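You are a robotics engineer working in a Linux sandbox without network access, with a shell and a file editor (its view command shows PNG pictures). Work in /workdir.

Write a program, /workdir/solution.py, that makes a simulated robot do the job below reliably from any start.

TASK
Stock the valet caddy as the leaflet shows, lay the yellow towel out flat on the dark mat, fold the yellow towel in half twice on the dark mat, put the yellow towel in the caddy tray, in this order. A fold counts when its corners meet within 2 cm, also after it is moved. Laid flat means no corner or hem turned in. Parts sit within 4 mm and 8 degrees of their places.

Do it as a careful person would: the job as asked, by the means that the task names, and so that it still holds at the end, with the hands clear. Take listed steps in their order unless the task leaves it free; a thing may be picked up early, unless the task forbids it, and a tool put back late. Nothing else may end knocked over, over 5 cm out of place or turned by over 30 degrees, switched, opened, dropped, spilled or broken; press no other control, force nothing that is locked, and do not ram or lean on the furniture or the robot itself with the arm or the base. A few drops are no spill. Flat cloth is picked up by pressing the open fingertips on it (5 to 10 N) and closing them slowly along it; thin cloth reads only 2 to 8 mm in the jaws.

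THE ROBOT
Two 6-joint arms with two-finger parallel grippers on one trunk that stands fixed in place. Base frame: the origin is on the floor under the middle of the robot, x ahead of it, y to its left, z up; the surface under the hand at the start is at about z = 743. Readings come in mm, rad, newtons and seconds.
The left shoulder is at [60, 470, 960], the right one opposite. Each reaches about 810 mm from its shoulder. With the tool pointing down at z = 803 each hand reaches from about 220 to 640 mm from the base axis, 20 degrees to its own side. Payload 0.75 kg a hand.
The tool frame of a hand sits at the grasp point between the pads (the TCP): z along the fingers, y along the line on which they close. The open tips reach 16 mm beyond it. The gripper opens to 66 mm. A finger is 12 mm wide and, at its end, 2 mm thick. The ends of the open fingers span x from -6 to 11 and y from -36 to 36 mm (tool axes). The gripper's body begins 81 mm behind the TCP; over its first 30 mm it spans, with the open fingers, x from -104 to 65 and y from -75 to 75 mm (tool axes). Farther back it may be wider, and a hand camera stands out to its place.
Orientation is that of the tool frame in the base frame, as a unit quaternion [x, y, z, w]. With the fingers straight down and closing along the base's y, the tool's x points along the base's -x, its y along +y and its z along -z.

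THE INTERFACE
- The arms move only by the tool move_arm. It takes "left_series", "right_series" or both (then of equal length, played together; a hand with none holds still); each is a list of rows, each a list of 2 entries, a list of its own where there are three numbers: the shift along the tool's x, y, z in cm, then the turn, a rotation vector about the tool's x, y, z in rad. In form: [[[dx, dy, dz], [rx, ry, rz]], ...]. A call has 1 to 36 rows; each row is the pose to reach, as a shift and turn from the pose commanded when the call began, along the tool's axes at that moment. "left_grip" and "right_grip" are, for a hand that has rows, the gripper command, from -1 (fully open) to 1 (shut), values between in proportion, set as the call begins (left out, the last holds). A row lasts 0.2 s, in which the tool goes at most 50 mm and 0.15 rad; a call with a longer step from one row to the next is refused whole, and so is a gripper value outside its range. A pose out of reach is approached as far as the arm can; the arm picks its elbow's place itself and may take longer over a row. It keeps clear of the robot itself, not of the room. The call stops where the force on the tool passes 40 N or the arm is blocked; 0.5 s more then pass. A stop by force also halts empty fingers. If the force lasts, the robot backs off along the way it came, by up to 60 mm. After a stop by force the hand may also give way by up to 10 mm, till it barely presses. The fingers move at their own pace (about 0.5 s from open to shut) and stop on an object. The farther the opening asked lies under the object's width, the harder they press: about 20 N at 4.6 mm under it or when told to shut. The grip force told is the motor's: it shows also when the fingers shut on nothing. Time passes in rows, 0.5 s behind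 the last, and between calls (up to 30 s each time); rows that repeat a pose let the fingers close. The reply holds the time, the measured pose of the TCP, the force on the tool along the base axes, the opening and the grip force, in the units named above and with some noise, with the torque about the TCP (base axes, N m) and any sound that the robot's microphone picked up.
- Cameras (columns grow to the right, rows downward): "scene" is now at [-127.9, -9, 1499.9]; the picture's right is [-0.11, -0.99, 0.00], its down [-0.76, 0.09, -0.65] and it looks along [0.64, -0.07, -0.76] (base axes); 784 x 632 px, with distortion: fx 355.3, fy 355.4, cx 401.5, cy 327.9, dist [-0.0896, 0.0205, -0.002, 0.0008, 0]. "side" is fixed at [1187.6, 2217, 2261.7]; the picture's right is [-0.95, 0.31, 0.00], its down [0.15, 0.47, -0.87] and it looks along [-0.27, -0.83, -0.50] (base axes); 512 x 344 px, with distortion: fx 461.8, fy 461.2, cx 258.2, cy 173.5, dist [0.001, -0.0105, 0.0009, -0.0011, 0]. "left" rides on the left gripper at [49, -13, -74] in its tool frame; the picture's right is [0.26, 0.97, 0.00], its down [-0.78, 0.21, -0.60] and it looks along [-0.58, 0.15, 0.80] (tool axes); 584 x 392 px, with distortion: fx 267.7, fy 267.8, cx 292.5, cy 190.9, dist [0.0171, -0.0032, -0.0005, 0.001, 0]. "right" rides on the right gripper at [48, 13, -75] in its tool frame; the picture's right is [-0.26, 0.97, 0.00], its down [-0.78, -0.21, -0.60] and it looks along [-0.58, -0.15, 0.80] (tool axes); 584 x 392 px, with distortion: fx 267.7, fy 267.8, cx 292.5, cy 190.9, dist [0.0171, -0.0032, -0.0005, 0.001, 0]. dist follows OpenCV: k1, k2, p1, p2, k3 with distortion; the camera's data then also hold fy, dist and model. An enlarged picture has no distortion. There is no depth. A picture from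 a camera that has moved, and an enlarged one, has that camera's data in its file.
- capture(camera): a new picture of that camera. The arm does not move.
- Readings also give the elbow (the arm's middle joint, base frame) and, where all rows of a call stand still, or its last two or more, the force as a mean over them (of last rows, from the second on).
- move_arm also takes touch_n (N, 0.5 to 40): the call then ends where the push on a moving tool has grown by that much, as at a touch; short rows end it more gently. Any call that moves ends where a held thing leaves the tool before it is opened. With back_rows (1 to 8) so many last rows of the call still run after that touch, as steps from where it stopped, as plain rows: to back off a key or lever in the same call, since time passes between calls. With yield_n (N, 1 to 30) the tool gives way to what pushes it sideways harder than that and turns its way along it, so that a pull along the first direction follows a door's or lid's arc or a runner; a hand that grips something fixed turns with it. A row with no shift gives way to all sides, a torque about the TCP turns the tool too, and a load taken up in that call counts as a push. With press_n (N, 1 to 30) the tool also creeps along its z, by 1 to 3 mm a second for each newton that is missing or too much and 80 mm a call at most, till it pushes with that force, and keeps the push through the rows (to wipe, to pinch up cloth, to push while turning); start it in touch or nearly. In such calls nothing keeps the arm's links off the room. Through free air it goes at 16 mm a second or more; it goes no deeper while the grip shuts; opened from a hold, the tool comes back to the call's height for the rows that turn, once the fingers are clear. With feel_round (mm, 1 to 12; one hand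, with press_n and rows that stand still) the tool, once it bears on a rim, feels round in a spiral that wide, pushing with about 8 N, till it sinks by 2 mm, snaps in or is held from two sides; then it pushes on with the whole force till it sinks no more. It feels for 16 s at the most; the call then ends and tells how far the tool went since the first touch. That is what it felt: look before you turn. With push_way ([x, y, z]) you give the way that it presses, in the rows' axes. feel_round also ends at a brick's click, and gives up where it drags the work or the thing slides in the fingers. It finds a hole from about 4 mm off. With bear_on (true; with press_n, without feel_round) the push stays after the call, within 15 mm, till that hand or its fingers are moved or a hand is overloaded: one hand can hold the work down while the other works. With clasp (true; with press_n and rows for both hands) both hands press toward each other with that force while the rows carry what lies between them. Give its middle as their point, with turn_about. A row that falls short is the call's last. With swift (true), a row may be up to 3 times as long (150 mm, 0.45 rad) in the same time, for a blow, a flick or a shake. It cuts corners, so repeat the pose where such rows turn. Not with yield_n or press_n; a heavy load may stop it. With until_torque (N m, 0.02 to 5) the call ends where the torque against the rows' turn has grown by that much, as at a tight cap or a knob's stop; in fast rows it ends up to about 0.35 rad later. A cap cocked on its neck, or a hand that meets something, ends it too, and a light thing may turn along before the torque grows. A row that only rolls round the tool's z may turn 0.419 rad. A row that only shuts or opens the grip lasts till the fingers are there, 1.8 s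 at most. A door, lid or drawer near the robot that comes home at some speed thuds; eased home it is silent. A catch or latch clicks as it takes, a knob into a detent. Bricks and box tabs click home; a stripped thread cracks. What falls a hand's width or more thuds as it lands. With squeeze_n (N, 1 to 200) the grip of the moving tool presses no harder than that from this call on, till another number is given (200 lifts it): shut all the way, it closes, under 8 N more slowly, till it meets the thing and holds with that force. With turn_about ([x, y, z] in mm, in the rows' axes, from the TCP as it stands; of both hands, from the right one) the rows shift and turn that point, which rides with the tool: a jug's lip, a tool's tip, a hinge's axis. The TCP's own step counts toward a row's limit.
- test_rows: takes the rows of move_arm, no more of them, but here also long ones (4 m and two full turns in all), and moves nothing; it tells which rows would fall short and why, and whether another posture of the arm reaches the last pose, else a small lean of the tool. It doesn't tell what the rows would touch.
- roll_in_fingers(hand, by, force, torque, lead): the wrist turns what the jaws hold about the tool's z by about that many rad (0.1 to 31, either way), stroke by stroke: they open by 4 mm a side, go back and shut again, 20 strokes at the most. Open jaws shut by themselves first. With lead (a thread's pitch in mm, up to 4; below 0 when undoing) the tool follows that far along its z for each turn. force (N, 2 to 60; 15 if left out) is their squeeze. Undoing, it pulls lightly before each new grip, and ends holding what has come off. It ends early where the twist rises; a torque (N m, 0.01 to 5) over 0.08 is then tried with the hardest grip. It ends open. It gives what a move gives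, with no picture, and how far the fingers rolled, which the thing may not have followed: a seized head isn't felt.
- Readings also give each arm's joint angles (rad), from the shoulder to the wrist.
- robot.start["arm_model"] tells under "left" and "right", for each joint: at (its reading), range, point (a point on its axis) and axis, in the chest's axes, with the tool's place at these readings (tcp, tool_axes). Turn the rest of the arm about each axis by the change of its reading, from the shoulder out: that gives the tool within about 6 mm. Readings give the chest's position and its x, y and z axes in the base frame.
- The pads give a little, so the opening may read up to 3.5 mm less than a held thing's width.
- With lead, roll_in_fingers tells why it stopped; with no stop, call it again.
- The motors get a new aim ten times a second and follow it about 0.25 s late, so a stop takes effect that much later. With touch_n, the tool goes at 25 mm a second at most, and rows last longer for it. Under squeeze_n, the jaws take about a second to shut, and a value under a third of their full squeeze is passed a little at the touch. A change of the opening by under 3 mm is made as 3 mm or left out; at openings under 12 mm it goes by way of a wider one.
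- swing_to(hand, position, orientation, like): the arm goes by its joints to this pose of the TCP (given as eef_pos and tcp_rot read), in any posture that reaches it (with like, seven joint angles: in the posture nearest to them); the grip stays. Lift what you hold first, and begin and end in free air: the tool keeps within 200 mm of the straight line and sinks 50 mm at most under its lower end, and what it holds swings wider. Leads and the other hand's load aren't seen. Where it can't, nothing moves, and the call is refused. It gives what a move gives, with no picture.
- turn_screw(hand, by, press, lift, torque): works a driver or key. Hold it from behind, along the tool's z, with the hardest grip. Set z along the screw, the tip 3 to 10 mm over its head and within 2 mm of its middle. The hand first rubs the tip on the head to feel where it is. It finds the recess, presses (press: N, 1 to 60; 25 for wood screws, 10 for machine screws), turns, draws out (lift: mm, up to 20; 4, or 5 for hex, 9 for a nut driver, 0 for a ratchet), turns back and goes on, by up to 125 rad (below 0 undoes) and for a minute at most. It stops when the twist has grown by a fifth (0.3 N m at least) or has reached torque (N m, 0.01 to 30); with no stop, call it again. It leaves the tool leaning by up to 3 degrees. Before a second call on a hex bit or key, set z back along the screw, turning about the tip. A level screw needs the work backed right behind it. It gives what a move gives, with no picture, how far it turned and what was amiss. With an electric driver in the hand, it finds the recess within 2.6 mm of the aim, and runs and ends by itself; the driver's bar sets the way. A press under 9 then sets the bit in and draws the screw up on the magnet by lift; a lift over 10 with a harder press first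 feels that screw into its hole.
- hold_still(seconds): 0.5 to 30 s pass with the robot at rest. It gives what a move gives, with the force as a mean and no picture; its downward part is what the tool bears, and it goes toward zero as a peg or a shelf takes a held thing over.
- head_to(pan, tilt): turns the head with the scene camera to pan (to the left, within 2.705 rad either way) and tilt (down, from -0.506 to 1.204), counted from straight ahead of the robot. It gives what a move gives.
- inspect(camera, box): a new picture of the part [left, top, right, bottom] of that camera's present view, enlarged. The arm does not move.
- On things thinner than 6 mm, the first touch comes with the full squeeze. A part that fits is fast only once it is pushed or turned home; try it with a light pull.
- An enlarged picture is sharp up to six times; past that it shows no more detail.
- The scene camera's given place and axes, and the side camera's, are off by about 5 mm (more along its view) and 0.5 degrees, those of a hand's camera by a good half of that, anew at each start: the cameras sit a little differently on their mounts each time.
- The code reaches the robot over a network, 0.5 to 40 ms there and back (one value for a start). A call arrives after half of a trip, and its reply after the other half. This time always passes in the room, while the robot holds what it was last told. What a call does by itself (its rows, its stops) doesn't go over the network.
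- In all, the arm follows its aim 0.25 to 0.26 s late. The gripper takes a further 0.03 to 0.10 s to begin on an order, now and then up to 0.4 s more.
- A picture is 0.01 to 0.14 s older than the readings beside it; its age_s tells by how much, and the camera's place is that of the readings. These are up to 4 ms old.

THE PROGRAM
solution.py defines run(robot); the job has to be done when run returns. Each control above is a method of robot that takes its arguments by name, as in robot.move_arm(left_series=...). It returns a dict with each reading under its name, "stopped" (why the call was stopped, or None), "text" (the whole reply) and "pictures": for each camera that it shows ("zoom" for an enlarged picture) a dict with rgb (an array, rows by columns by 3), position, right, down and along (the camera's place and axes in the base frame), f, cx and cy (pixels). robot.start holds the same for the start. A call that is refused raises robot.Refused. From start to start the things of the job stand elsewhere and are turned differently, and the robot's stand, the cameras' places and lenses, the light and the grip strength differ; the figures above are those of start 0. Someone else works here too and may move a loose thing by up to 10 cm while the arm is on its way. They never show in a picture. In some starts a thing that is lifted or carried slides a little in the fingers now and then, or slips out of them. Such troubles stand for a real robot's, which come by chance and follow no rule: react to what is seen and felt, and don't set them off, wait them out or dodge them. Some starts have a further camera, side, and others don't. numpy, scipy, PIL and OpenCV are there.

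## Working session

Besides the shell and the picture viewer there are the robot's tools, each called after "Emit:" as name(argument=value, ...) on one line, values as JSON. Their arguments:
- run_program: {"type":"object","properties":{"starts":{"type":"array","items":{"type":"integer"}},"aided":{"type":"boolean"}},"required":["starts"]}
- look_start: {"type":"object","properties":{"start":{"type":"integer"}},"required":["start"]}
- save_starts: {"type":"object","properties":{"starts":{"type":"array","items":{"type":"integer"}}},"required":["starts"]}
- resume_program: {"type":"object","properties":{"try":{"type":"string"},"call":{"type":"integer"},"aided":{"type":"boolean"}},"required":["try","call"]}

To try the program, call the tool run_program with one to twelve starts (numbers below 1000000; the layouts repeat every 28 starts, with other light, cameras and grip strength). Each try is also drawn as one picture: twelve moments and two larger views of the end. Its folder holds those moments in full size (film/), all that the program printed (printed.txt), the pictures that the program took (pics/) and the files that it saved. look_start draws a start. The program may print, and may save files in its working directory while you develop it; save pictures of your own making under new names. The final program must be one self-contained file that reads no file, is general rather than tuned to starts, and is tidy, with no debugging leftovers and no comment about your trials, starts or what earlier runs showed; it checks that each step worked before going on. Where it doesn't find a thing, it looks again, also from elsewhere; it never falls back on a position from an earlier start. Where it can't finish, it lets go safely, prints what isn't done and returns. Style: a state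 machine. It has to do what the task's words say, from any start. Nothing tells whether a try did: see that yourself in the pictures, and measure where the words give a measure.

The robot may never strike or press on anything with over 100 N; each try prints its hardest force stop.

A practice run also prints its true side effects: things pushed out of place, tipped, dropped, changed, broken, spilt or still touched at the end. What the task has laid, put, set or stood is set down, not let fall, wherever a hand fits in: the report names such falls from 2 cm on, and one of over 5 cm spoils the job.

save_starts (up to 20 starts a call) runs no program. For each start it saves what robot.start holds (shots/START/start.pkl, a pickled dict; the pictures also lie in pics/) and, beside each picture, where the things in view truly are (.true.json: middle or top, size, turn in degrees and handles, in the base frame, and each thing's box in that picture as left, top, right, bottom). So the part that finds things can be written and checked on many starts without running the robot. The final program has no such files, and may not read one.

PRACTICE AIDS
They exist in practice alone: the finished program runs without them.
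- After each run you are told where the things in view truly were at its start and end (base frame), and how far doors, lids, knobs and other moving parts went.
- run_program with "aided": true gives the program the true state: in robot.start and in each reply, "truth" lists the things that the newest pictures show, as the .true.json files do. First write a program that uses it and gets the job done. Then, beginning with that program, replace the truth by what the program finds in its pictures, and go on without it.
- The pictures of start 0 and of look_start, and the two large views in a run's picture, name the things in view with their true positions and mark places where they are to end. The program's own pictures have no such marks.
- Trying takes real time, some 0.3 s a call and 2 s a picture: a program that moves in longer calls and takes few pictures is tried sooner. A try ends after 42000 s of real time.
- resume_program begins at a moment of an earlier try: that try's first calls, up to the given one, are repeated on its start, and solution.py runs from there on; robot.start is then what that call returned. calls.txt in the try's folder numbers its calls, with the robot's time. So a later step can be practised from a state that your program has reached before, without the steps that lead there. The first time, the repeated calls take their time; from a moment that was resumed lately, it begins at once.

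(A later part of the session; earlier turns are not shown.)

```bash
cd /workdir; cat src/80_stock.py; cat src/00_head.py
```

```text
# ---------------------------------------------------------------- the job

class State(Enum):
    CALIBRATE = auto()
    READ_LEAFLET = auto()
    FIND_CADDY = auto()
    FIND_PARTS = auto()
    NEXT_PART = auto()
    HAND_OVER = auto()
    SEAT_PART = auto()
    CHECK_STOCK = auto()
    FIND_TOWEL = auto()
    DRAW_OUT = auto()
    DOUBLE = auto()
    TAKE_SECOND = auto()
    OPEN_OUT = auto()
    SPREAD = auto()
    TURN_BACK = auto()
    SHIFT = auto()
    FOLD_ONCE = auto()
    MATCH_ONCE = auto()
    FOLD_AGAIN = auto()
    MATCH_AGAIN = auto()
    STOW = auto()
    CHECK_TRAY = auto()
    DONE = auto()


class Stocking:
    """The states that find the bench's things and stock the caddy."""

    def __init__(self, robot):
        self.rig = Rig(robot)
        self.first_views = [View(picture) for name, picture in robot.start["pictures"].items() if name != "side"]
        self.failures = Counter()
        self.mat = self.caddy = self.layout = self.part = None
        self.feet = {}          # where the parts stand that are not yet in the caddy
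        self.seated = []

    def standing(self, but=None):
        loose = [(part.shape, foot) for part, foot in self.feet.items() if part is not but]
        return loose + [(part.shape, self.seat_of(part)) for part in self.seated]

    def seat_of(self, part):
        return at(self.caddy.world(self.layout[part]), HOLE_Z)

    def level_at(self, xy):
        return MAT_Z if np.all(np.abs(self.mat.local(xy)) < MAT_HALF) else BENCH_Z

    def looks(self, arm, targets, distance, turn=0):
        """Views down on some points; each further turn takes them from another side."""
        views = []
        for target in targets:
            places = arm.viewpoints(target, distance, HOVER_Z + 40)
            if places:
                self.rig.travel(arm, places[turn % len(places)], height=HOVER_Z + 40,
                                opening=FULL_OPENING, pause=2)
                views.append(self.rig.look(arm))
        return views

    def calibrate(self):
        rig, turn = self.rig, self.failures[State.CALIBRATE]
        mat = self.mat or rough_mat(self.first_views)
        middle = mat.origin if mat else rig.left.shoulder[:2] * [1, 0] + [400.0, 0.0]
        for arm in rig.arms:
            rig.rest(arm)
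        shots = [shot for arm in rig.arms for shot in survey(rig, arm, middle, 1 - 0.06 * turn)]
        self.mat = rough_mat([view for _, view in shots])
        if self.mat is None:
            raise Trouble("the mat is not to be seen")
        self.mat, misfit = calibrate(rig, self.mat, shots)
        trace('cal', self.mat.origin, self.mat.yaw * 1000, misfit)  # dev
        keep('cal', dict(mat=self.mat, L=(rig.left.offsets, rig.left.mount), R=(rig.right.offsets, rig.right.mount)))  # dev
        if misfit > 0.6:
            raise Trouble("the pictures of the mat do not agree")
        for arm in rig.arms:
            balance_white(arm, self.mat, [view for own, view in shots if own is arm])
        return State.READ_LEAFLET

    def read_leaflet(self):
        rig, arm, turn = self.rig, self.rig.right, self.failures[State.READ_LEAFLET]
        for sideways in (-200, -80, -320, 40, 160):
            target = at(self.mat.world([MAT_HALF[0] + 90, sideways - 30 * turn]), 850.0 - 20 * turn)
            place = arm.aimed(target, 400, 0.0, np.array([0.7 - 0.1 * turn, 0.0]))
            if not arm.reaches(place):
                continue
            rig.go({arm: place}, opening=FULL_OPENING, pause=2)
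            view = rig.look(arm)
            keep('leaf', view)  # dev
            for corners in caddy_drawings(view)[:3]:
                close = rig.enlarge(arm, view, view.origin + 400 * view.sight(corners) @ view.axes.T, 8)
                keep('leafz', close)  # dev
                for outline in caddy_drawings(close)[:2]:
                    self.layout = read_drawing(close, outline)
                    if self.layout:
                        trace('leaflet', sideways, [self.layout[part][0] for part in PARTS])  # dev
                        return State.FIND_CADDY
        raise Trouble("the leaflet could not be read")

    def refined_caddy(self, view, caddy):
        for part in self.seated:
            view = without(view, part.shape, at(caddy.world(self.layout[part]), HOLE_Z))
        return measure_caddy(view, caddy, [self.layout[part] for part in self.seated])

    def locate_caddy(self, turn=0):
        arm, views = self.rig.right, []
        around = self.caddy.origin if self.caddy else self.mat.world([0.0, -2 * MAT_HALF[1]])
        for shift in ([0, 0], [0, -150], [120, 0], [-100, 0], [0, 150]):
            views += self.looks(arm, [at(around + shift, BLOCK_Z)], 420, turn)
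            caddy, sure = find_caddy(views, around - 250, around + 250)
            trace('caddy', sure, caddy and caddy.origin)  # dev
            if sure > 0.45:
                for view in self.looks(arm, [at(caddy.world(BLOCK.mean(0)), BLOCK_Z)], 330, turn):
                    views.append(view)
                    caddy = find_caddy([view], caddy.origin - 30, caddy.origin + 30)[0] or caddy
                    caddy = self.refined_caddy(view, caddy)
                    if caddy:
                        self.caddy = caddy
                        return view
        raise Trouble("the caddy is not to be seen")

    def find_caddy(self):
        self.locate_caddy(self.failures[State.FIND_CADDY])
        self.rig.rest(self.rig.right)
        return State.FIND_PARTS

    def find_parts(self):
        rig, turn = self.rig, sum(self.failures.values())
        wanted = [part for part in PARTS if part not in self.seated]
        low, high = self.mat.origin + WORK_AREA
        holes = [at(self.seat_of(part)[:2] + part.shape.radius * heading(np.arange(7)), BLOCK_Z) for part in wanted]
        views = []
        for arm, rows, least in ((rig.left, (480, 330), 0.45), (rig.left, (180, 40), 0.4),
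                                 (rig.right, (-100, -350), 0.3)):
            rig.rest(rig.other(arm))
            spots = [[-130, rows[1]], [-130, rows[0]], [20, rows[0]], [20, rows[1]]]
            views += [view.behind(holes) for view in self.looks(arm, at(self.mat.world(spots), 800.0), 360, turn)]
            found = find_parts(views, wanted, low, high)
            keep('items', views)  # dev
            trace('parts', *[(part.colour, xy, sure) for part, (xy, sure) in found.items()])  # dev
            self.feet = {part: at(xy, self.level_at(xy)) for part, (xy, sure) in found.items() if sure > least}
            if len(self.feet) == len(wanted) and (turn == 0 or arm is rig.right):
                return State.NEXT_PART
        raise Trouble("not all parts are to be seen")

    def next_part(self):
        if not self.feet:
            return State.CHECK_STOCK
        middle = self.handover_spot()
        self.part = min(self.feet, key=lambda part: (part.shape is STICK, self.layout[part][0] != 0,
                                                     length(self.feet[part] - middle)))
        near = length(self.feet[self.part][:2] - self.rig.right.shoulder[:2]) < 570
        return State.SEAT_PART if near else State.HAND_OVER

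    def handover_spot(self, part=None):
        """A free spot on the mat, as near to both shoulders as may be."""
        spots = self.mat.world(plan_grid(30 - MAT_HALF, MAT_HALF - 29, 10.0).reshape(-1, 2))
        cost = np.max([length(spots - arm.shoulder[:2]) for arm in self.rig.arms], 0)
        cost += 2 * np.maximum(DECK_X + 125 - spots[:, 0], 0)
        for _, foot in self.standing(but=part) if part else []:
            cost += 3 * np.maximum(90 - length(spots - foot[:2]), 0)
        return at(spots[cost.argmin()], MAT_Z)

    def hand_over(self):
        rig, part = self.rig, self.part
        standing = self.standing(but=part)
        rig.rest(rig.right)
        pick_up(rig, rig.left, part, self.feet[part], grips(part), standing)
        self.feet[part] = set_down(rig, rig.left, self.handover_spot(part), standing)
        return State.SEAT_PART

    def seat_part(self):
        rig, arm, part = self.rig, self.rig.right, self.part
        rig.rest(rig.left)
        standing = self.standing(but=part)
        load = best_grip(rig, arm, grips(part), self.seat_of(part), standing)[0]
        pick_up(rig, arm, part, self.feet[part], [load], standing)
        yaw = best_grip(rig, arm, [arm.load], self.seat_of(part), standing)[1].yaw
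        peek = 7 * heading(yaw)     # so that the hole shows beside the held part
        carry(rig, arm, at(self.seat_of(part)[:2] + peek, BLOCK_Z + 30), yaw, standing)
        for attempt in range(3):
            view = check_load(rig, arm, play=3.0 if attempt else 1.2)
            view = without(view, part.shape, arm.place.world(arm.load.foot))
            caddy = self.refined_caddy(view, self.caddy)
            if caddy is None:
                raise Trouble("the caddy is not where it was")
            trace('  caddy moved', caddy.origin - self.caddy.origin, (caddy.yaw - self.caddy.yaw) * 1000)  # dev
            self.caddy = caddy
            nudge = 1.5 * (attempt > 0) * heading(2.4 * (attempt + 2 * self.failures[State.SEAT_PART]))
            if sink_into(rig, arm, self.seat_of(part)[:2] + nudge, yaw):
                release(rig, arm)
                report(part)  # dev
                del self.feet[part]
                self.seated.append(part)
                return State.NEXT_PART if self.in_its_hole(rig.look(arm), part) else State.CHECK_STOCK
            rig.go({arm: [arm.load.place(at(self.seat_of(part)[:2] + shift, BLOCK_Z + 25), yaw)
                          for shift in (0.0, peek)]}, speed=50, pause=2)
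        raise Trouble(f"the {part.name} does not go into its hole")

    def in_its_hole(self, view, part):
        seat = self.seat_of(part)
        sure = find_parts([view], [part], seat[:2] - 6, seat[:2] + 6, HOLE_Z)[part][1]
        trace('  seated', part.colour, sure)  # dev
        return sure > 0.35

    def check_stock(self):
        """Looks at the caddy, and again from other sides at each part that does not show in its hole."""
        arm = self.rig.right
        view = self.locate_caddy(self.failures[State.CHECK_STOCK])
        keep('stock', view, caddy=self.caddy)  # dev
        missing = []
        for part in self.seated:
            top = self.seat_of(part) + part.shape.height * UP
            closer = (other for turn in range(4) for other in self.looks(arm, [top], 240, turn))
            if not any(self.in_its_hole(seen, part) for seen in itertools.chain([view], closer)):
                missing.append(part)
        self.rig.rest(arm)
        self.seated = [part for part in self.seated if part not in missing]
        if missing:
            raise Trouble(f"the {missing[0].name} does not stand in its hole")
        return State.FIND_TOWEL if len(self.seated) == len(PARTS) else State.FIND_PARTS

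    def let_go(self):
        """Stands a held part on the mat and raises both hands."""
        for arm in self.rig.arms:
            arm.load = arm.load and felt_load(arm)
            if arm.load:
                self.feet[self.part] = set_down(self.rig, arm, self.handover_spot(self.part),
                                                self.standing(but=self.part))


"""Stocks the valet caddy, then spreads, folds and stows the yellow towel."""
import copy
import itertools
import math
import re
from collections import Counter
from contextlib import suppress
from dataclasses import dataclass, field, replace
from enum import Enum, auto

import cv2
import numpy as np
from scipy import ndimage
from scipy.optimize import least_squares, linear_sum_assignment
from scipy.spatial.transform import Rotation

# Lengths are in mm and angles in rad, in the robot's base frame unless noted.
UP = np.array([0.0, 0.0, 1.0])
MAT_Z = 743.0
BENCH_Z = 740.0
MAT_HALF = np.array([200.0, 210.0])
WORK_AREA = np.array([[-235.0, -480.0], [200.0, 548.0]])    # the bench, from the mat's middle
DECK_X, DECK_Z = 170.0, 835.0       # front edge and top of the robot's own deck
TIP = 16.0                          # the fingertips reach this far beyond the TCP
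FULL_OPENING = 66.0
TRAVEL_Z = 1010.0                   # a held bottle clears the standing ones


class Trouble(Exception):
    """A step did not work out; the state machine decides what to do about it."""
```

```bash
cd /workdir; cat src/60_towel.py
```

```text
# ---------------------------------------------------------------- seeing the towel

SIDE = 314.0
FRINGE = 3.0        # the towel's outline shows this far beyond its hems
WHOLE, HALF = SIDE + 2 * FRINGE, SIDE / 2 + 2 * FRINGE
CLOTH_Z = MAT_Z + 1.5
FAR_LEFT, NEAR_LEFT, NEAR_RIGHT, FAR_RIGHT = range(4)
NEAR_HEM, FAR_HEM = (NEAR_LEFT, NEAR_RIGHT), (FAR_LEFT, FAR_RIGHT)


@dataclass
class Corner:
    """A point of the towel's outline, the ways of its two edges, and how little it looks like
    a single square corner lying flat."""
    point: np.ndarray
    ways: np.ndarray
    flaw: float

    @property
    def inward(self):
        return unit(self.ways.sum(0))


def fit_line(points):
    """A point on the line through some points, and its way from the first to the last."""
    middle = points.mean(0)
    way = np.linalg.svd(points - middle, full_matrices=False)[2][0]
    return middle, way * np.sign(way @ (points[-1] - points[0]))


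def crossing(first, second):
    (a, u), (b, v) = first, second
    return a + u * ((b - a) @ across(v)) / (u @ across(v) + 1e-9)


class Outline:
    """The towel from above, pieced together from views, on a grid of 1 mm around a point."""

    def __init__(self, views, around, reach=420):
        self.views = views
        self.low = np.round(around[:2]) - reach
        grid = at(plan_grid(self.low, self.low + 2 * reach, 1.0), CLOTH_Z)
        total, weights = np.zeros(grid.shape[:2] + (2,)), np.zeros(grid.shape[:2])
        for view in views:
            rays = grid - view.origin
            steep = -unit(rays)[..., 2]
            weight = view.sees(grid) * (steep > 0.6) * (400 * steep / length(rays)) ** 6
            layers = np.dstack([likeness(view.rgb, "yellow"), view.rgb[..., 0] / towel_red(view)])
            total += weight[..., None] * view.sample(layers, grid)
            weights += weight
        yellow, self.shade = np.moveaxis(total / (weights[..., None] + 1e-9), -1, 0)
        self.seen = weights > 0
        labels, count = ndimage.label(grown(shrunk(blurred(yellow, 1.0) > 0.5, 2), 4))
        sizes = np.bincount(labels.ravel(), minlength=2)[1:]
        self.mask = ndimage.binary_fill_holes((labels == sizes.argmax() + 1) & (blurred(yellow, 1.0) > 0.5))
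        self.area = float(self.mask.sum())
        self.border = np.zeros((0, 2))
        if self.area > 10 * reach:
            contours = cv2.findContours(self.mask.astype(np.uint8), cv2.RETR_EXTERNAL, cv2.CHAIN_APPROX_NONE)[0]
            points = ndimage.gaussian_filter1d(max(contours, key=len)[:, 0, ::-1].astype(float), 1.5, axis=0, mode="wrap")
            run = np.r_[0, np.cumsum(length(np.diff(points, axis=0)))]
            self.border = self.low + np.stack([np.interp(np.arange(run[-1]), run, c) for c in points.T], -1)

    def value(self, image, points):
        return pick(image, (np.asarray(points)[..., :2] - self.low)[..., ::-1])

    @property
    def middle(self):
        return self.low + np.argwhere(self.mask).mean(0)

    def box(self):
        """The least rectangle around the outline: its frame, turned least, and its size."""
        middle, size, degrees = cv2.minAreaRect(self.border.astype(np.float32))
        quarters = round(degrees / 90)
        return Frame(np.array(middle), math.radians(degrees - 90 * quarters)), np.roll(size, quarters)

    def quad(self):
        """Where the lines of its four edges meet: far left, near left, near right, far right."""
        frame, size = self.box()
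        local, lines = frame.local(self.border) / (size / 2), []
        for axis, sign in ((0, 1), (1, 1), (0, -1), (1, -1)):
            edge = (sign * local[:, axis] > 0.6) & (np.abs(local[:, 1 - axis]) < 0.6)
            if edge.sum() < 20:
                raise Trouble("the towel has no four edges")
            lines.append(fit_line(self.border[edge][np.argsort(local[edge, 1 - axis])]))
        return np.array([crossing(lines[i], lines[(i + 1) % 4]) for i in range(4)])

    def sides(self):
        """The lengths of its left, near, right and far edge."""
        corners = self.quad()
        return length(np.roll(corners, -1, 0) - corners)

    def raggedness(self, numbers=(0, 1, 2, 3), within=math.inf):
        """How far the outline and the lines of its four edges part at the most, within some
        distance of some of its corners."""
        corners = self.quad()
        ideal = np.linspace(corners, np.roll(corners, 1, 0), 160).reshape(-1, 2)
        gaps = length(ideal[:, None] - self.border)
        near = length(np.vstack([ideal, self.border])[:, None] - corners[list(numbers)]).min(1) < within
        return float(np.r_[gaps.min(1), gaps.min(0)][near].max())

    def flaw(self, first, second):
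        """How far the edge between two of its corners is from a whole, straight hem."""
        quad = self.quad()
        return self.raggedness((first, second), SIDE / 2) + abs(length(quad[second] - quad[first]) - WHOLE) / 2

    def hem(self, first, second):
        """Two of its corners, measured each by itself, and the way from the edge between them inward."""
        quad = self.quad()
        along = unit(quad[second] - quad[first])
        inward = across(along) * np.sign((quad.mean(0) - quad[first]) @ across(along))
        corners = [self.corner_near(quad[first], [inward, along]), self.corner_near(quad[second], [inward, -along])]
        if any(corner is None for corner in corners):
            raise Trouble("a corner of the towel is not to be seen")
        return corners, inward

    def corner(self, number):
        """One of its four corners, and the ways out of it across the edge after and before it."""
        quad = self.quad()
        outward = unit(sum(unit(quad[number] - quad[number - step]) for step in (1, 3)))
        return quad[number], heading(bearing(outward) + np.array([0.25, -0.25]) * math.pi)

    def measures(self, sides, under, over, ragged):
        """Whether it is four-sided, with its sides so little under and over some lengths."""
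        try:
            excess = self.sides() - sides
        except Trouble:
            return False
        trace('measures', self.quad().mean(0), self.box()[0].yaw, excess, 'rag', self.raggedness(), 'area', self.area / SIDE ** 2)  # dev
        return excess.min() > -under and excess.max() < over and self.raggedness() < ragged

    def cut_off(self):
        """The points of the border beyond which nothing was seen."""
        return self.border[self.value(grown(~self.seen, 6), self.border) > 0.5]

    def edge_points(self):
        """The points of the border at which the towel was seen to end."""
        return self.border[self.value(grown(~self.seen, 4), self.border) < 0.5]

    def corner_near(self, guess, ways):
        """The corner near a guess from which two edges run along these ways; None if it is not seen."""
        ways = np.array(ways)
        local = (self.edge_points() - guess) @ ways.T
        local = local[length(local) < 100]
        if len(local) < 30:
            return None
        offsets = local - local[local.sum(1).argmin()]
        edges = [(along > 8) & (along < 45) & (out < along) for out, along in (offsets.T, offsets.T[::-1])]
        if min(edge.sum() for edge in edges) < 6:
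            return None
        return guess + [np.median(local[edge, axis]) for axis, edge in enumerate(edges)] @ ways

    def corners(self):
        """The outline's points, the most like a flat corner first."""
        border = self.border
        before, after = (unit(np.roll(border, k, 0) - border) for k in (22, -22))
        sharp = (before * after).sum(1) - 2 * (self.value(self.mask, border + 8 * unit(before + after)) < 0.5)
        peaks = np.nonzero((sharp == ndimage.maximum_filter1d(sharp, 41, mode="wrap")) & (sharp > -0.7))[0]
        creases = length(np.dstack(np.gradient(blurred(self.shade, 1.5)))) * shrunk(self.mask, 6)
        found = []
        for peak in peaks:
            lines = [fit_line(border[(peak + sign * np.arange(5, 40)) % len(border)]) for sign in (1, -1)]
            ways = np.array([way for _, way in lines])
            point = crossing(*lines)
            blunt = length(point - border[peak])
            if blunt > 25:
                point = border[peak]
            sector = point + np.linspace(0, 45, 23)[:, None, None] * unit(np.linspace(*ways, 15))
            crease = np.percentile(self.value(creases, sector), 95)
            unseen = self.value(grown(~self.seen, 6), sector).max()
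            parts = [abs(ways[0] @ ways[1]) / 0.25, max(blunt - 2.5, 0) / 3, crease / 0.012, 9 * unseen]
            found.append(Corner(point, ways, float(length(parts))))
            found[-1].parts = parts  # dev
        return sorted(found, key=lambda corner: corner.flaw)

    def is_flat(self):
        """Whether the whole towel shows, with no corner or hem turned in."""
        return self.measures(WHOLE, 18, 10, 12.5) and self.area > 1.007 * SIDE ** 2


def towel_red(view):
    """The red of the towel where it is well lit."""
    reds = view.rgb[..., 0][likeness(view.rgb, "yellow") > 0.5]
    return float(np.percentile(reds, 70)) if len(reds) > 50 else 200.0


def glance(rig, arm, target):
    """The towel's outline near a point, as one hand sees it from two sides."""
    views = []
    places = arm.viewpoints(at(target, CLOTH_Z), 330, HOVER_Z + 20)
    for place in [place for place in places if hands_apart(place, rig.other(arm).place) > 40][:2]:
        rig.travel(arm, place, height=HOVER_Z + 40, opening=FULL_OPENING, pause=2)
        views.append(rig.look(arm))
    keep('scan', views, around=target)  # dev
    outline = Outline(views, target)
    if len(outline.border) == 0:
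        raise Trouble("the towel is not where it was laid")
    return outline


def scan(rig, arms, around, distance=430.0):
    """Looks down on the towel near a point till its whole outline has been seen."""
    views, target, used = [], np.array(around[:2], float), Counter()
    for _ in range(6):
        arm = min(arms, key=lambda arm: length(target - arm.shoulder[:2]))
        places = arm.viewpoints(at(target, CLOTH_Z), distance, HOVER_Z + 40)
        if not places:
            break
        if rig.other(arm) in arms:
            rig.rest(rig.other(arm))
        key = tuple(np.round(target / 80))
        rig.travel(arm, places[used[key] % len(places)], height=HOVER_Z + 40, opening=FULL_OPENING, pause=2)
        used[key] += 1
        views.append(rig.look(arm))
        outline = Outline(views, around)
        gaps = outline.cut_off()
        if len(gaps) == 0:
            keep('scan', views, around=around)  # dev
            return outline
        farthest = gaps[length(gaps - outline.middle).argmax()]
        target = gaps[length(gaps - farthest) < 120].mean(0)
    keep('scan', views, around=around)  # dev
    raise Trouble("the towel is not to be seen whole")
```

```bash
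cd /workdir; cat src/20_arm.py
```

```text
# ---------------------------------------------------------------- the arms

class Arm:
    """One arm's kinematics, with its calibrated joint offsets and its joints' friction."""

    JOINTS = [0, 1, 3, 4, 5, 6]
    LAG_RISING = np.array([3.0, 10.0, 8.0, 3.0, 2.0, 4.0]) / 1000
    LAG_FALLING = np.array([-3.0, -25.0, -6.0, -3.0, -9.0, -4.0]) / 1000
    LOWEST = np.array([-2.0, -1.2, 0.55, -1.5, 0.2, -2.9])
    HIGHEST = np.array([2.0, 1.05, 2.7, 1.5, 2.1, 2.9])

    def __init__(self, name, start):
        model, chest = start["arm_model"][name], np.array(start["chest position"])
        self.name = name
        self.side = 1.0 if name == "left" else -1.0
        self.home = np.array(model["at"])[self.JOINTS]
        self.home_axes = unit(np.array(model["axis"])[self.JOINTS])
        self.home_points = np.array(model["point"])[self.JOINTS] + chest
        self.home_tcp = np.array(model["tcp"]) + chest
        self.home_tool = Rotation.from_matrix(np.array(model["tool_axes"]).T).as_matrix()
        self.shoulder = self.home_points[1]
        self.offsets = np.zeros(6)      # true joint angles less the readings
        self.mount = np.zeros(6)        # the camera's shift and turn on its mount
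        self.lag = np.zeros(6)          # commanded joint angles less the readings
        self.gains = np.ones(3)         # the camera's white balance
        self.load = None                # the part that the fingers hold
        self.obstacles = []             # the parts that stand by while it handles the towel
        self.read(start)
        self.eye_point = self.eye(View(start["pictures"][name]))[0]

    def read(self, reply):
        rough = np.array(reply[self.name + "_joint angles"])[self.JOINTS]
        self.told_point = np.array(reply[self.name + "_eef_pos"])
        self.told_axes = Rotation.from_quat(reply[self.name + "_tcp_rot"]).as_matrix()
        self.joints = self.refine(self.told_point, self.told_axes, rough)[0]
        self.width = reply[self.name + "_width"]
        self.force = np.array(reply[self.name + "_contact_force"])

    def forward(self, joints):
        """The TCP, the tool's axes and the Jacobian at these joint angles."""
        turn, shift = np.eye(3), np.zeros(3)
        axes, points = [], []
        for axis, point, angle in zip(self.home_axes, self.home_points, joints - self.home):
            axes.append(turn @ axis)
            points.append(turn @ point + shift)
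            turn = turn @ turned(axis * angle)
            shift = points[-1] - turn @ point
        tcp = turn @ self.home_tcp + shift
        jacobian = np.hstack([np.cross(axes, tcp - np.array(points)), axes]).T
        return tcp, turn @ self.home_tool, jacobian

    def refine(self, point, axes, joints):
        for _ in range(20):
            tcp, tool, jacobian = self.forward(joints)
            error = np.r_[point - tcp, turn_of(axes @ tool.T)]
            if length(error[:3]) < 0.05 and length(error[3:]) < 2e-4:
                return joints, True
            step = np.linalg.lstsq(jacobian, error, rcond=None)[0]
            joints = joints + step * min(1.0, 0.5 / np.abs(step).max())
        return joints, False

    def azimuth(self, point):
        return bearing(point[:2] - self.shoulder[:2])

    def solve(self, place, slack=0.0):
        """The joint readings that truly put the tool at a place; None if it is out of reach."""
        axes = place.axes
        wrist = place.point - length(self.home_tcp - self.home_points[4]) * axes[:, 2]
        if length(wrist - self.shoulder) > length(np.diff(self.home_points[[1, 2, 4]], axis=0)).sum():
            return None
        azimuth = self.azimuth(wrist)
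        seed = np.array([-self.side * azimuth, 0.3, 1.3, 0.0, 1.2, self.side * (place.yaw - azimuth)])
        joints, found = self.refine(place.point, axes, seed)
        joints = joints - self.offsets
        within = np.all(joints > self.LOWEST - slack) and np.all(joints < self.HIGHEST + slack)
        return joints if found and within else None

    def reaches(self, *places):
        return all(self.solve(place) is not None for place in places)

    @property
    def place(self):
        """Where the tool truly is."""
        tcp, axes, _ = self.forward(self.joints + self.offsets)
        lean = unit(axes[:2, 2]) * math.acos(np.clip(-axes[2, 2], -1, 1))
        upright = turned([-lean[1], lean[0], 0.0]) @ axes
        near = self.side * (self.joints[5] + self.joints[3] - self.joints[0])
        return Place(tcp, near + wrap(bearing(-upright[:, 0]) - near), lean)

    def lag_after(self, lag, step):
        """The friction's lag once the joints have been asked to turn by a step."""
        share = np.clip(np.abs(step) / 0.003, 0, 1)
        falling = self.LAG_FALLING.copy()
        falling[1] *= length(self.told_point[:2] - self.shoulder[:2]) / 330
        return lag + share * (np.where(step > 0, self.LAG_RISING, falling) - lag)

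    def camera(self, joints, eye, offsets, mount):
        """The true origin and axes of the hand camera; eye is its told place on the tool."""
        tcp, axes, _ = self.forward(joints + offsets)
        return tcp + axes @ (eye[0] + mount[:3]), axes @ turned(mount[3:]) @ eye[1]

    def eye(self, view):
        return self.told_axes.T @ (view.origin - self.told_point), self.told_axes.T @ view.axes

    def finger_outlines(self):
        """For each finger, points in the tool's axes whose hull encloses it."""
        half = self.width / 2
        shape = np.array([[x, y, z] for z, xs, ys in FINGER_SECTIONS for x in xs for y in ys])
        return [(shape + [0, half, 0]) * [1, side, 1] for side in (1, -1)]

    def leaning(self, point, yaw=None, most=0.7, spare=12.0):
        """The most upright place, leaning away from the shoulder, that reaches a point."""
        way = unit(point[:2] - self.shoulder[:2])
        for angle in np.arange(0.0, most + 0.01, 0.05):
            place = Place(np.array(point, float), bearing(way) if yaw is None else yaw, way * angle)
            if self.reaches(place.shifted(at(way * spare, spare))):
                return place
        raise Trouble(f"the {self.name} hand does not reach {np.round(point)}")

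    def aimed(self, target, distance, yaw, lean):
        """The place from which the camera sees a target just beyond the open fingertips."""
        axes = Place(target, yaw, lean).axes
        return Place(target - axes @ (self.eye_point + distance * SIGHT_LINE), yaw, lean)

    def viewpoints(self, target, distance, lowest):
        """Places from which to look down on a target, the best first and each from another side."""
        azimuth, found = self.azimuth(target), []
        for roll in (0.0, 0.8, -0.8, 1.6, -1.6, 2.4, -2.4):
            for outward in np.arange(0.0, 0.9, 0.1):
                lean = outward * heading(azimuth) - 0.3 * heading(azimuth + roll)
                place = self.aimed(target, distance, azimuth + roll, lean)
                if place.point[2] > lowest and self.reaches(place, self.aimed(target, distance, azimuth + roll, 0.9 * lean)):
                    found.append((outward + 0.05 * abs(place.yaw - self.place.yaw), place))
                    break
        return [place for _, place in sorted(found, key=lambda pair: pair[0])]

    def within_reach(self, place):
        """A place in free air, leaning further out or in if that is needed to reach it."""
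        way = unit(place.point[:2] - self.shoulder[:2])
        for angle in sorted(0.05 * np.arange(-10, 29), key=lambda angle: abs(angle - 0.01)):
            leant = replace(place, lean=place.lean + way * angle)
            if self.reaches(leant, leant.shifted(at(way * 8, 0.0))):
                return leant
        raise Trouble(f"the {self.name} hand does not reach {np.round(place.point)}")


FELL_SHORT = "a hand fell short"
SIGHT_LINE = np.array([-0.32, 0.0, 0.947])      # in the tool's axes
# A finger's cross sections in the tool's axes: z, its extent in x, and in y beyond the pad.
FINGER_SECTIONS = [(17.0, (-5.0, 7.0), (0.0, 3.0)),
                   (-14.0, (-8.0, 15.0), (0.0, 14.0)),
                   (-36.0, (-11.0, 17.0), (0.0, 38.0)),
                   (-70.0, (-16.0, 15.0), (0.0, 36.0))]
# The gripper's body as boxes in the tool's axes: its rail, its motor, its stalk and the camera.
BODY = np.array([[[-25.0, -75.0, -111.0], [42.0, 75.0, -81.0]],
                 [[-28.0, -40.0, -170.0], [28.0, 40.0, -111.0]],
                 [[-104.0, -25.0, -150.0], [-28.0, 25.0, -95.0]],
                 [[35.0, -25.0, -90.0], [65.0, 25.0, -62.0]]])
BODY_POINTS = np.array([point for box in BODY for point in itertools.product(*np.linspace(*box, 6).T)])


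def hands_apart(first, second):
    """The gap between the bodies of two hands at their places."""
    points = np.vstack([a.local(b.world(BODY_POINTS)) for a, b in ((first, second), (second, first))])[:, None]
    return float(length(np.maximum(BODY[:, 0] - points, points - BODY[:, 1]).clip(0)).min())


class Rig:
    """The robot's controls in terms of true places."""

    def __init__(self, robot):
        self.robot = robot
        self.left, self.right = self.arms = [Arm(name, robot.start) for name in ("left", "right")]

    def other(self, arm):
        return self.right if arm is self.left else self.left

    def _read(self, reply):
        for arm in self.arms:
            arm.read(reply)
        return reply

    def wait(self, seconds):
        self._read(self.robot.hold_still(seconds=seconds))

    @staticmethod
    def _steps(paths, speed):
        """The paths cut into rows, with the same number of rows for each arm."""
        steps = {arm: [] for arm in paths}
        starts = {arm: arm.place for arm in paths}
        for goals in zip(*paths.values()):
            goals = dict(zip(paths, goals))
            count = max(max(length(goal.point - starts[arm].point),
                            330 * length(turn_of(goal.axes @ starts[arm].axes.T)),
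                            330 * abs(goal.yaw - starts[arm].yaw))
                        for arm, goal in goals.items()) / (0.2 * speed)
            count = max(1, math.ceil(count))
            for arm, goal in goals.items():
                steps[arm] += [starts[arm].toward(goal, (i + 1) / count) for i in range(count)]
            starts = goals
        return steps

    def _keep_apart(self, ways):
        now = {arm: arm.place for arm in self.arms}
        least = min(5.0, hands_apart(*now.values()) - 2)
        for places in zip(*ways.values()):
            if hands_apart(*{**now, **dict(zip(ways, places))}.values()) < least:
                raise Trouble("the hands would meet")

    def move(self, paths, speed=200.0, opening=None, pause=0, **options):
        """Takes each arm through its places (mm a second); returns why it stopped, or None."""
        paths = {arm: path if isinstance(path, list) else [path] for arm, path in paths.items()}
        plans, ways = {}, self._steps(paths, speed)
        self._keep_apart(ways)
        for arm, steps in ways.items():
            plans[arm] = [arm.solve(step, slack=0.1) for step in steps + steps[-1:] * pause]
            if any(joints is None for joints in plans[arm]):
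                raise Trouble(f"a way is out of the {arm.name} hand's reach")
        first, count = 0, len(next(iter(plans.values())))
        while first < count:
            call = dict(options)
            lags = {}
            for arm, plan in plans.items():
                call[arm.name + "_series"], lags[arm] = self._rows(arm, plan[first:first + 36])
            stopped = self._call(call, plans, opening)
            for arm, lag in lags.items():
                arm.lag = lag * (0.0 if stopped else 1.0)
            brushed = re.search(r"row (\d+).*left the tool", stopped or "")
            if stopped and (not brushed or any(arm.load for arm in plans)):
                return stopped
            first += max(1, int(brushed[1]) - 1) if brushed else 36     # cloth that slides off is no hindrance
        short = any(length(arm.place.point - path[-1].point) > 25 for arm, path in paths.items())
        return FELL_SHORT if short else None

    @staticmethod
    def _rows(arm, plan):
        """Rows that lead the joints by their friction's lag, and the lag at their end."""
        origin, axes, _ = arm.forward(arm.joints + arm.lag)
        rows, lag, last = [], arm.lag, arm.joints
        shift, turn = np.zeros(3), np.eye(3)
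        for joints in plan:
            lag, last = arm.lag_after(lag, joints - last), joints
            tcp, tool, _ = arm.forward(joints + lag)
            step, swing = axes.T @ (tcp - origin) - shift, turn_of(turn.T @ axes.T @ tool)
            share = 1 / max(1.0, length(step) / 49, length(swing) / 0.147)
            shift, turn = shift + share * step, turn @ turned(share * swing)
            rows.append([(shift / 10).tolist(), turn_of(turn).tolist()])
        return rows, lag

    def _call(self, call, arms, opening):
        if opening is not None:
            for arm in arms:
                call[arm.name + "_grip"] = float(np.clip(1 - 2 * opening / FULL_OPENING, -1, 1))
        try:
            return self._read(self.robot.move_arm(**call))["stopped"]
        except self.robot.Refused as refusal:
            raise Trouble(f"a move was refused: {refusal}") from None

    def allows(self, arm, place):
        """Whether the robot lets a hand go straight to a place, which may be near its own deck."""
        origin, axes, _ = arm.forward(arm.joints + arm.lag)
        joints = arm.solve(place, slack=0.1)
        if joints is None:
            return False
        tcp, tool, _ = arm.forward(joints)
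        row = [(axes.T @ (tcp - origin) / 10).tolist(), turn_of(axes.T @ tool).tolist()]
        return "fall short" not in self.robot.test_rows(**{arm.name + "_series": [row]})["text"]

    def stay(self, arms, rows=1, opening=None, **options):
        """Rows that stand still, to work the fingers or to press."""
        call = {arm.name + "_series": [[[0, 0, 0], [0, 0, 0]]] * rows for arm in arms}
        return self._call({**call, **options}, arms, opening)

    def press(self, shifts, force, rows, opening=None, **options):
        """Presses hands down while each slides by its shift in all but the last two rows."""
        call, shares = {"press_n": force}, np.minimum(np.arange(1, rows + 1) / (rows - 2), 1.0)
        for arm, shift in shifts.items():
            step = at(shift, 0.0) @ arm.told_axes
            call[arm.name + "_series"] = [[(share * step / 10).tolist(), [0, 0, 0]] for share in shares]
        call["push_way"] = unit(sum(-UP @ arm.told_axes for arm in shifts)).tolist()
        return self._call({**call, **options}, list(shifts), opening)

    def go(self, paths, **options):
        """A move that has to reach its end."""
        stopped = self.move(paths, **options)
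        if stopped == FELL_SHORT:       # as after pressing, which leaves the command deep under the hand
            stopped = self.move({arm: path[-1] if isinstance(path, list) else path for arm, path in paths.items()}, **options)
        if stopped:
            raise Trouble(f"a move ended early: {stopped}")

    def settle(self, arm, goal, spot=np.zeros(3), within=1.0, tries=3):
        """Corrects sideways until a spot that rides with the tool stands where the goal has it."""
        for _ in range(tries):
            here = arm.place
            miss = (goal.world(spot) - here.world(spot))[:2]
            trace('  settle', miss, here.point[2] - goal.point[2], length(here.lean - goal.lean) * 1000)  # dev
            if length(miss) < within:
                return
            self.go({arm: here.shifted(at(0.8 * miss, -0.7))}, pause=3)

    def travel(self, arm, goal, height=TRAVEL_Z, **options):
        """Goes up, over and down to a place."""
        here = arm.place
        path = [goal]
        if goal.point[2] < height - 5:
            path.insert(0, arm.within_reach(goal.at_height(height)))
        if here.point[2] < height - 15:
            path.insert(0, arm.within_reach(here.at_height(height)))
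        self.go({arm: path}, **options)

    def step_clear(self, arm):
        """Takes a hand a step away from the other, in the best way that is free."""
        there = self.other(arm).place
        steps = [arm.place.shifted(at(90 * way, 25.0)) for way in heading(arm.side * np.linspace(0, math.pi, 7))]
        for step in sorted(steps, key=lambda step: -hands_apart(step, there)):
            with suppress(Trouble):
                if clearance(arm.within_reach(step), arm.width, arm.obstacles) > 5:
                    return self.go({arm: arm.within_reach(step)})

    def rest(self, arm):
        """Draws a hand back to its own side, out of the other's way."""
        goal = Place(at(arm.shoulder[:2] + [270.0, 0.0], TRAVEL_Z + 40), 0.0)
        if hands_apart(arm.place.at_height(self.other(arm).place.point[2]), self.other(arm).place) < 60:
            self.step_clear(arm)
        if length(arm.place.point - goal.point) > 60:
            self.travel(arm, goal)

    def _true_view(self, arm, picture):
        view = View(picture)
        view.rgb = cv2.transform(view.rgb, np.diag(arm.gains))
        view.joints, view.eye = arm.joints, arm.eye(view)
        view.origin, view.axes = arm.camera(arm.joints, view.eye, arm.offsets, arm.mount)
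        return view.behind([arm.place.world(outline) for outline in arm.finger_outlines()])

    def look(self, arm):
        return self._true_view(arm, self.robot.capture(camera=arm.name)["pictures"][arm.name])

    def enlarge(self, arm, view, points, margin=0.0):
        """An enlarged picture of the part of a present view that holds the points."""
        pixels = view.project(points).reshape(-1, 2)
        low = np.clip(pixels.min(0) - margin, 0, view.size - 12)
        high = np.clip(pixels.max(0) + margin, low + 10, view.size - 1)
        reply = self.robot.inspect(camera=arm.name, box=[int(v) for v in (*low, *high)])
        return self._true_view(arm, reply["pictures"]["zoom"])
```

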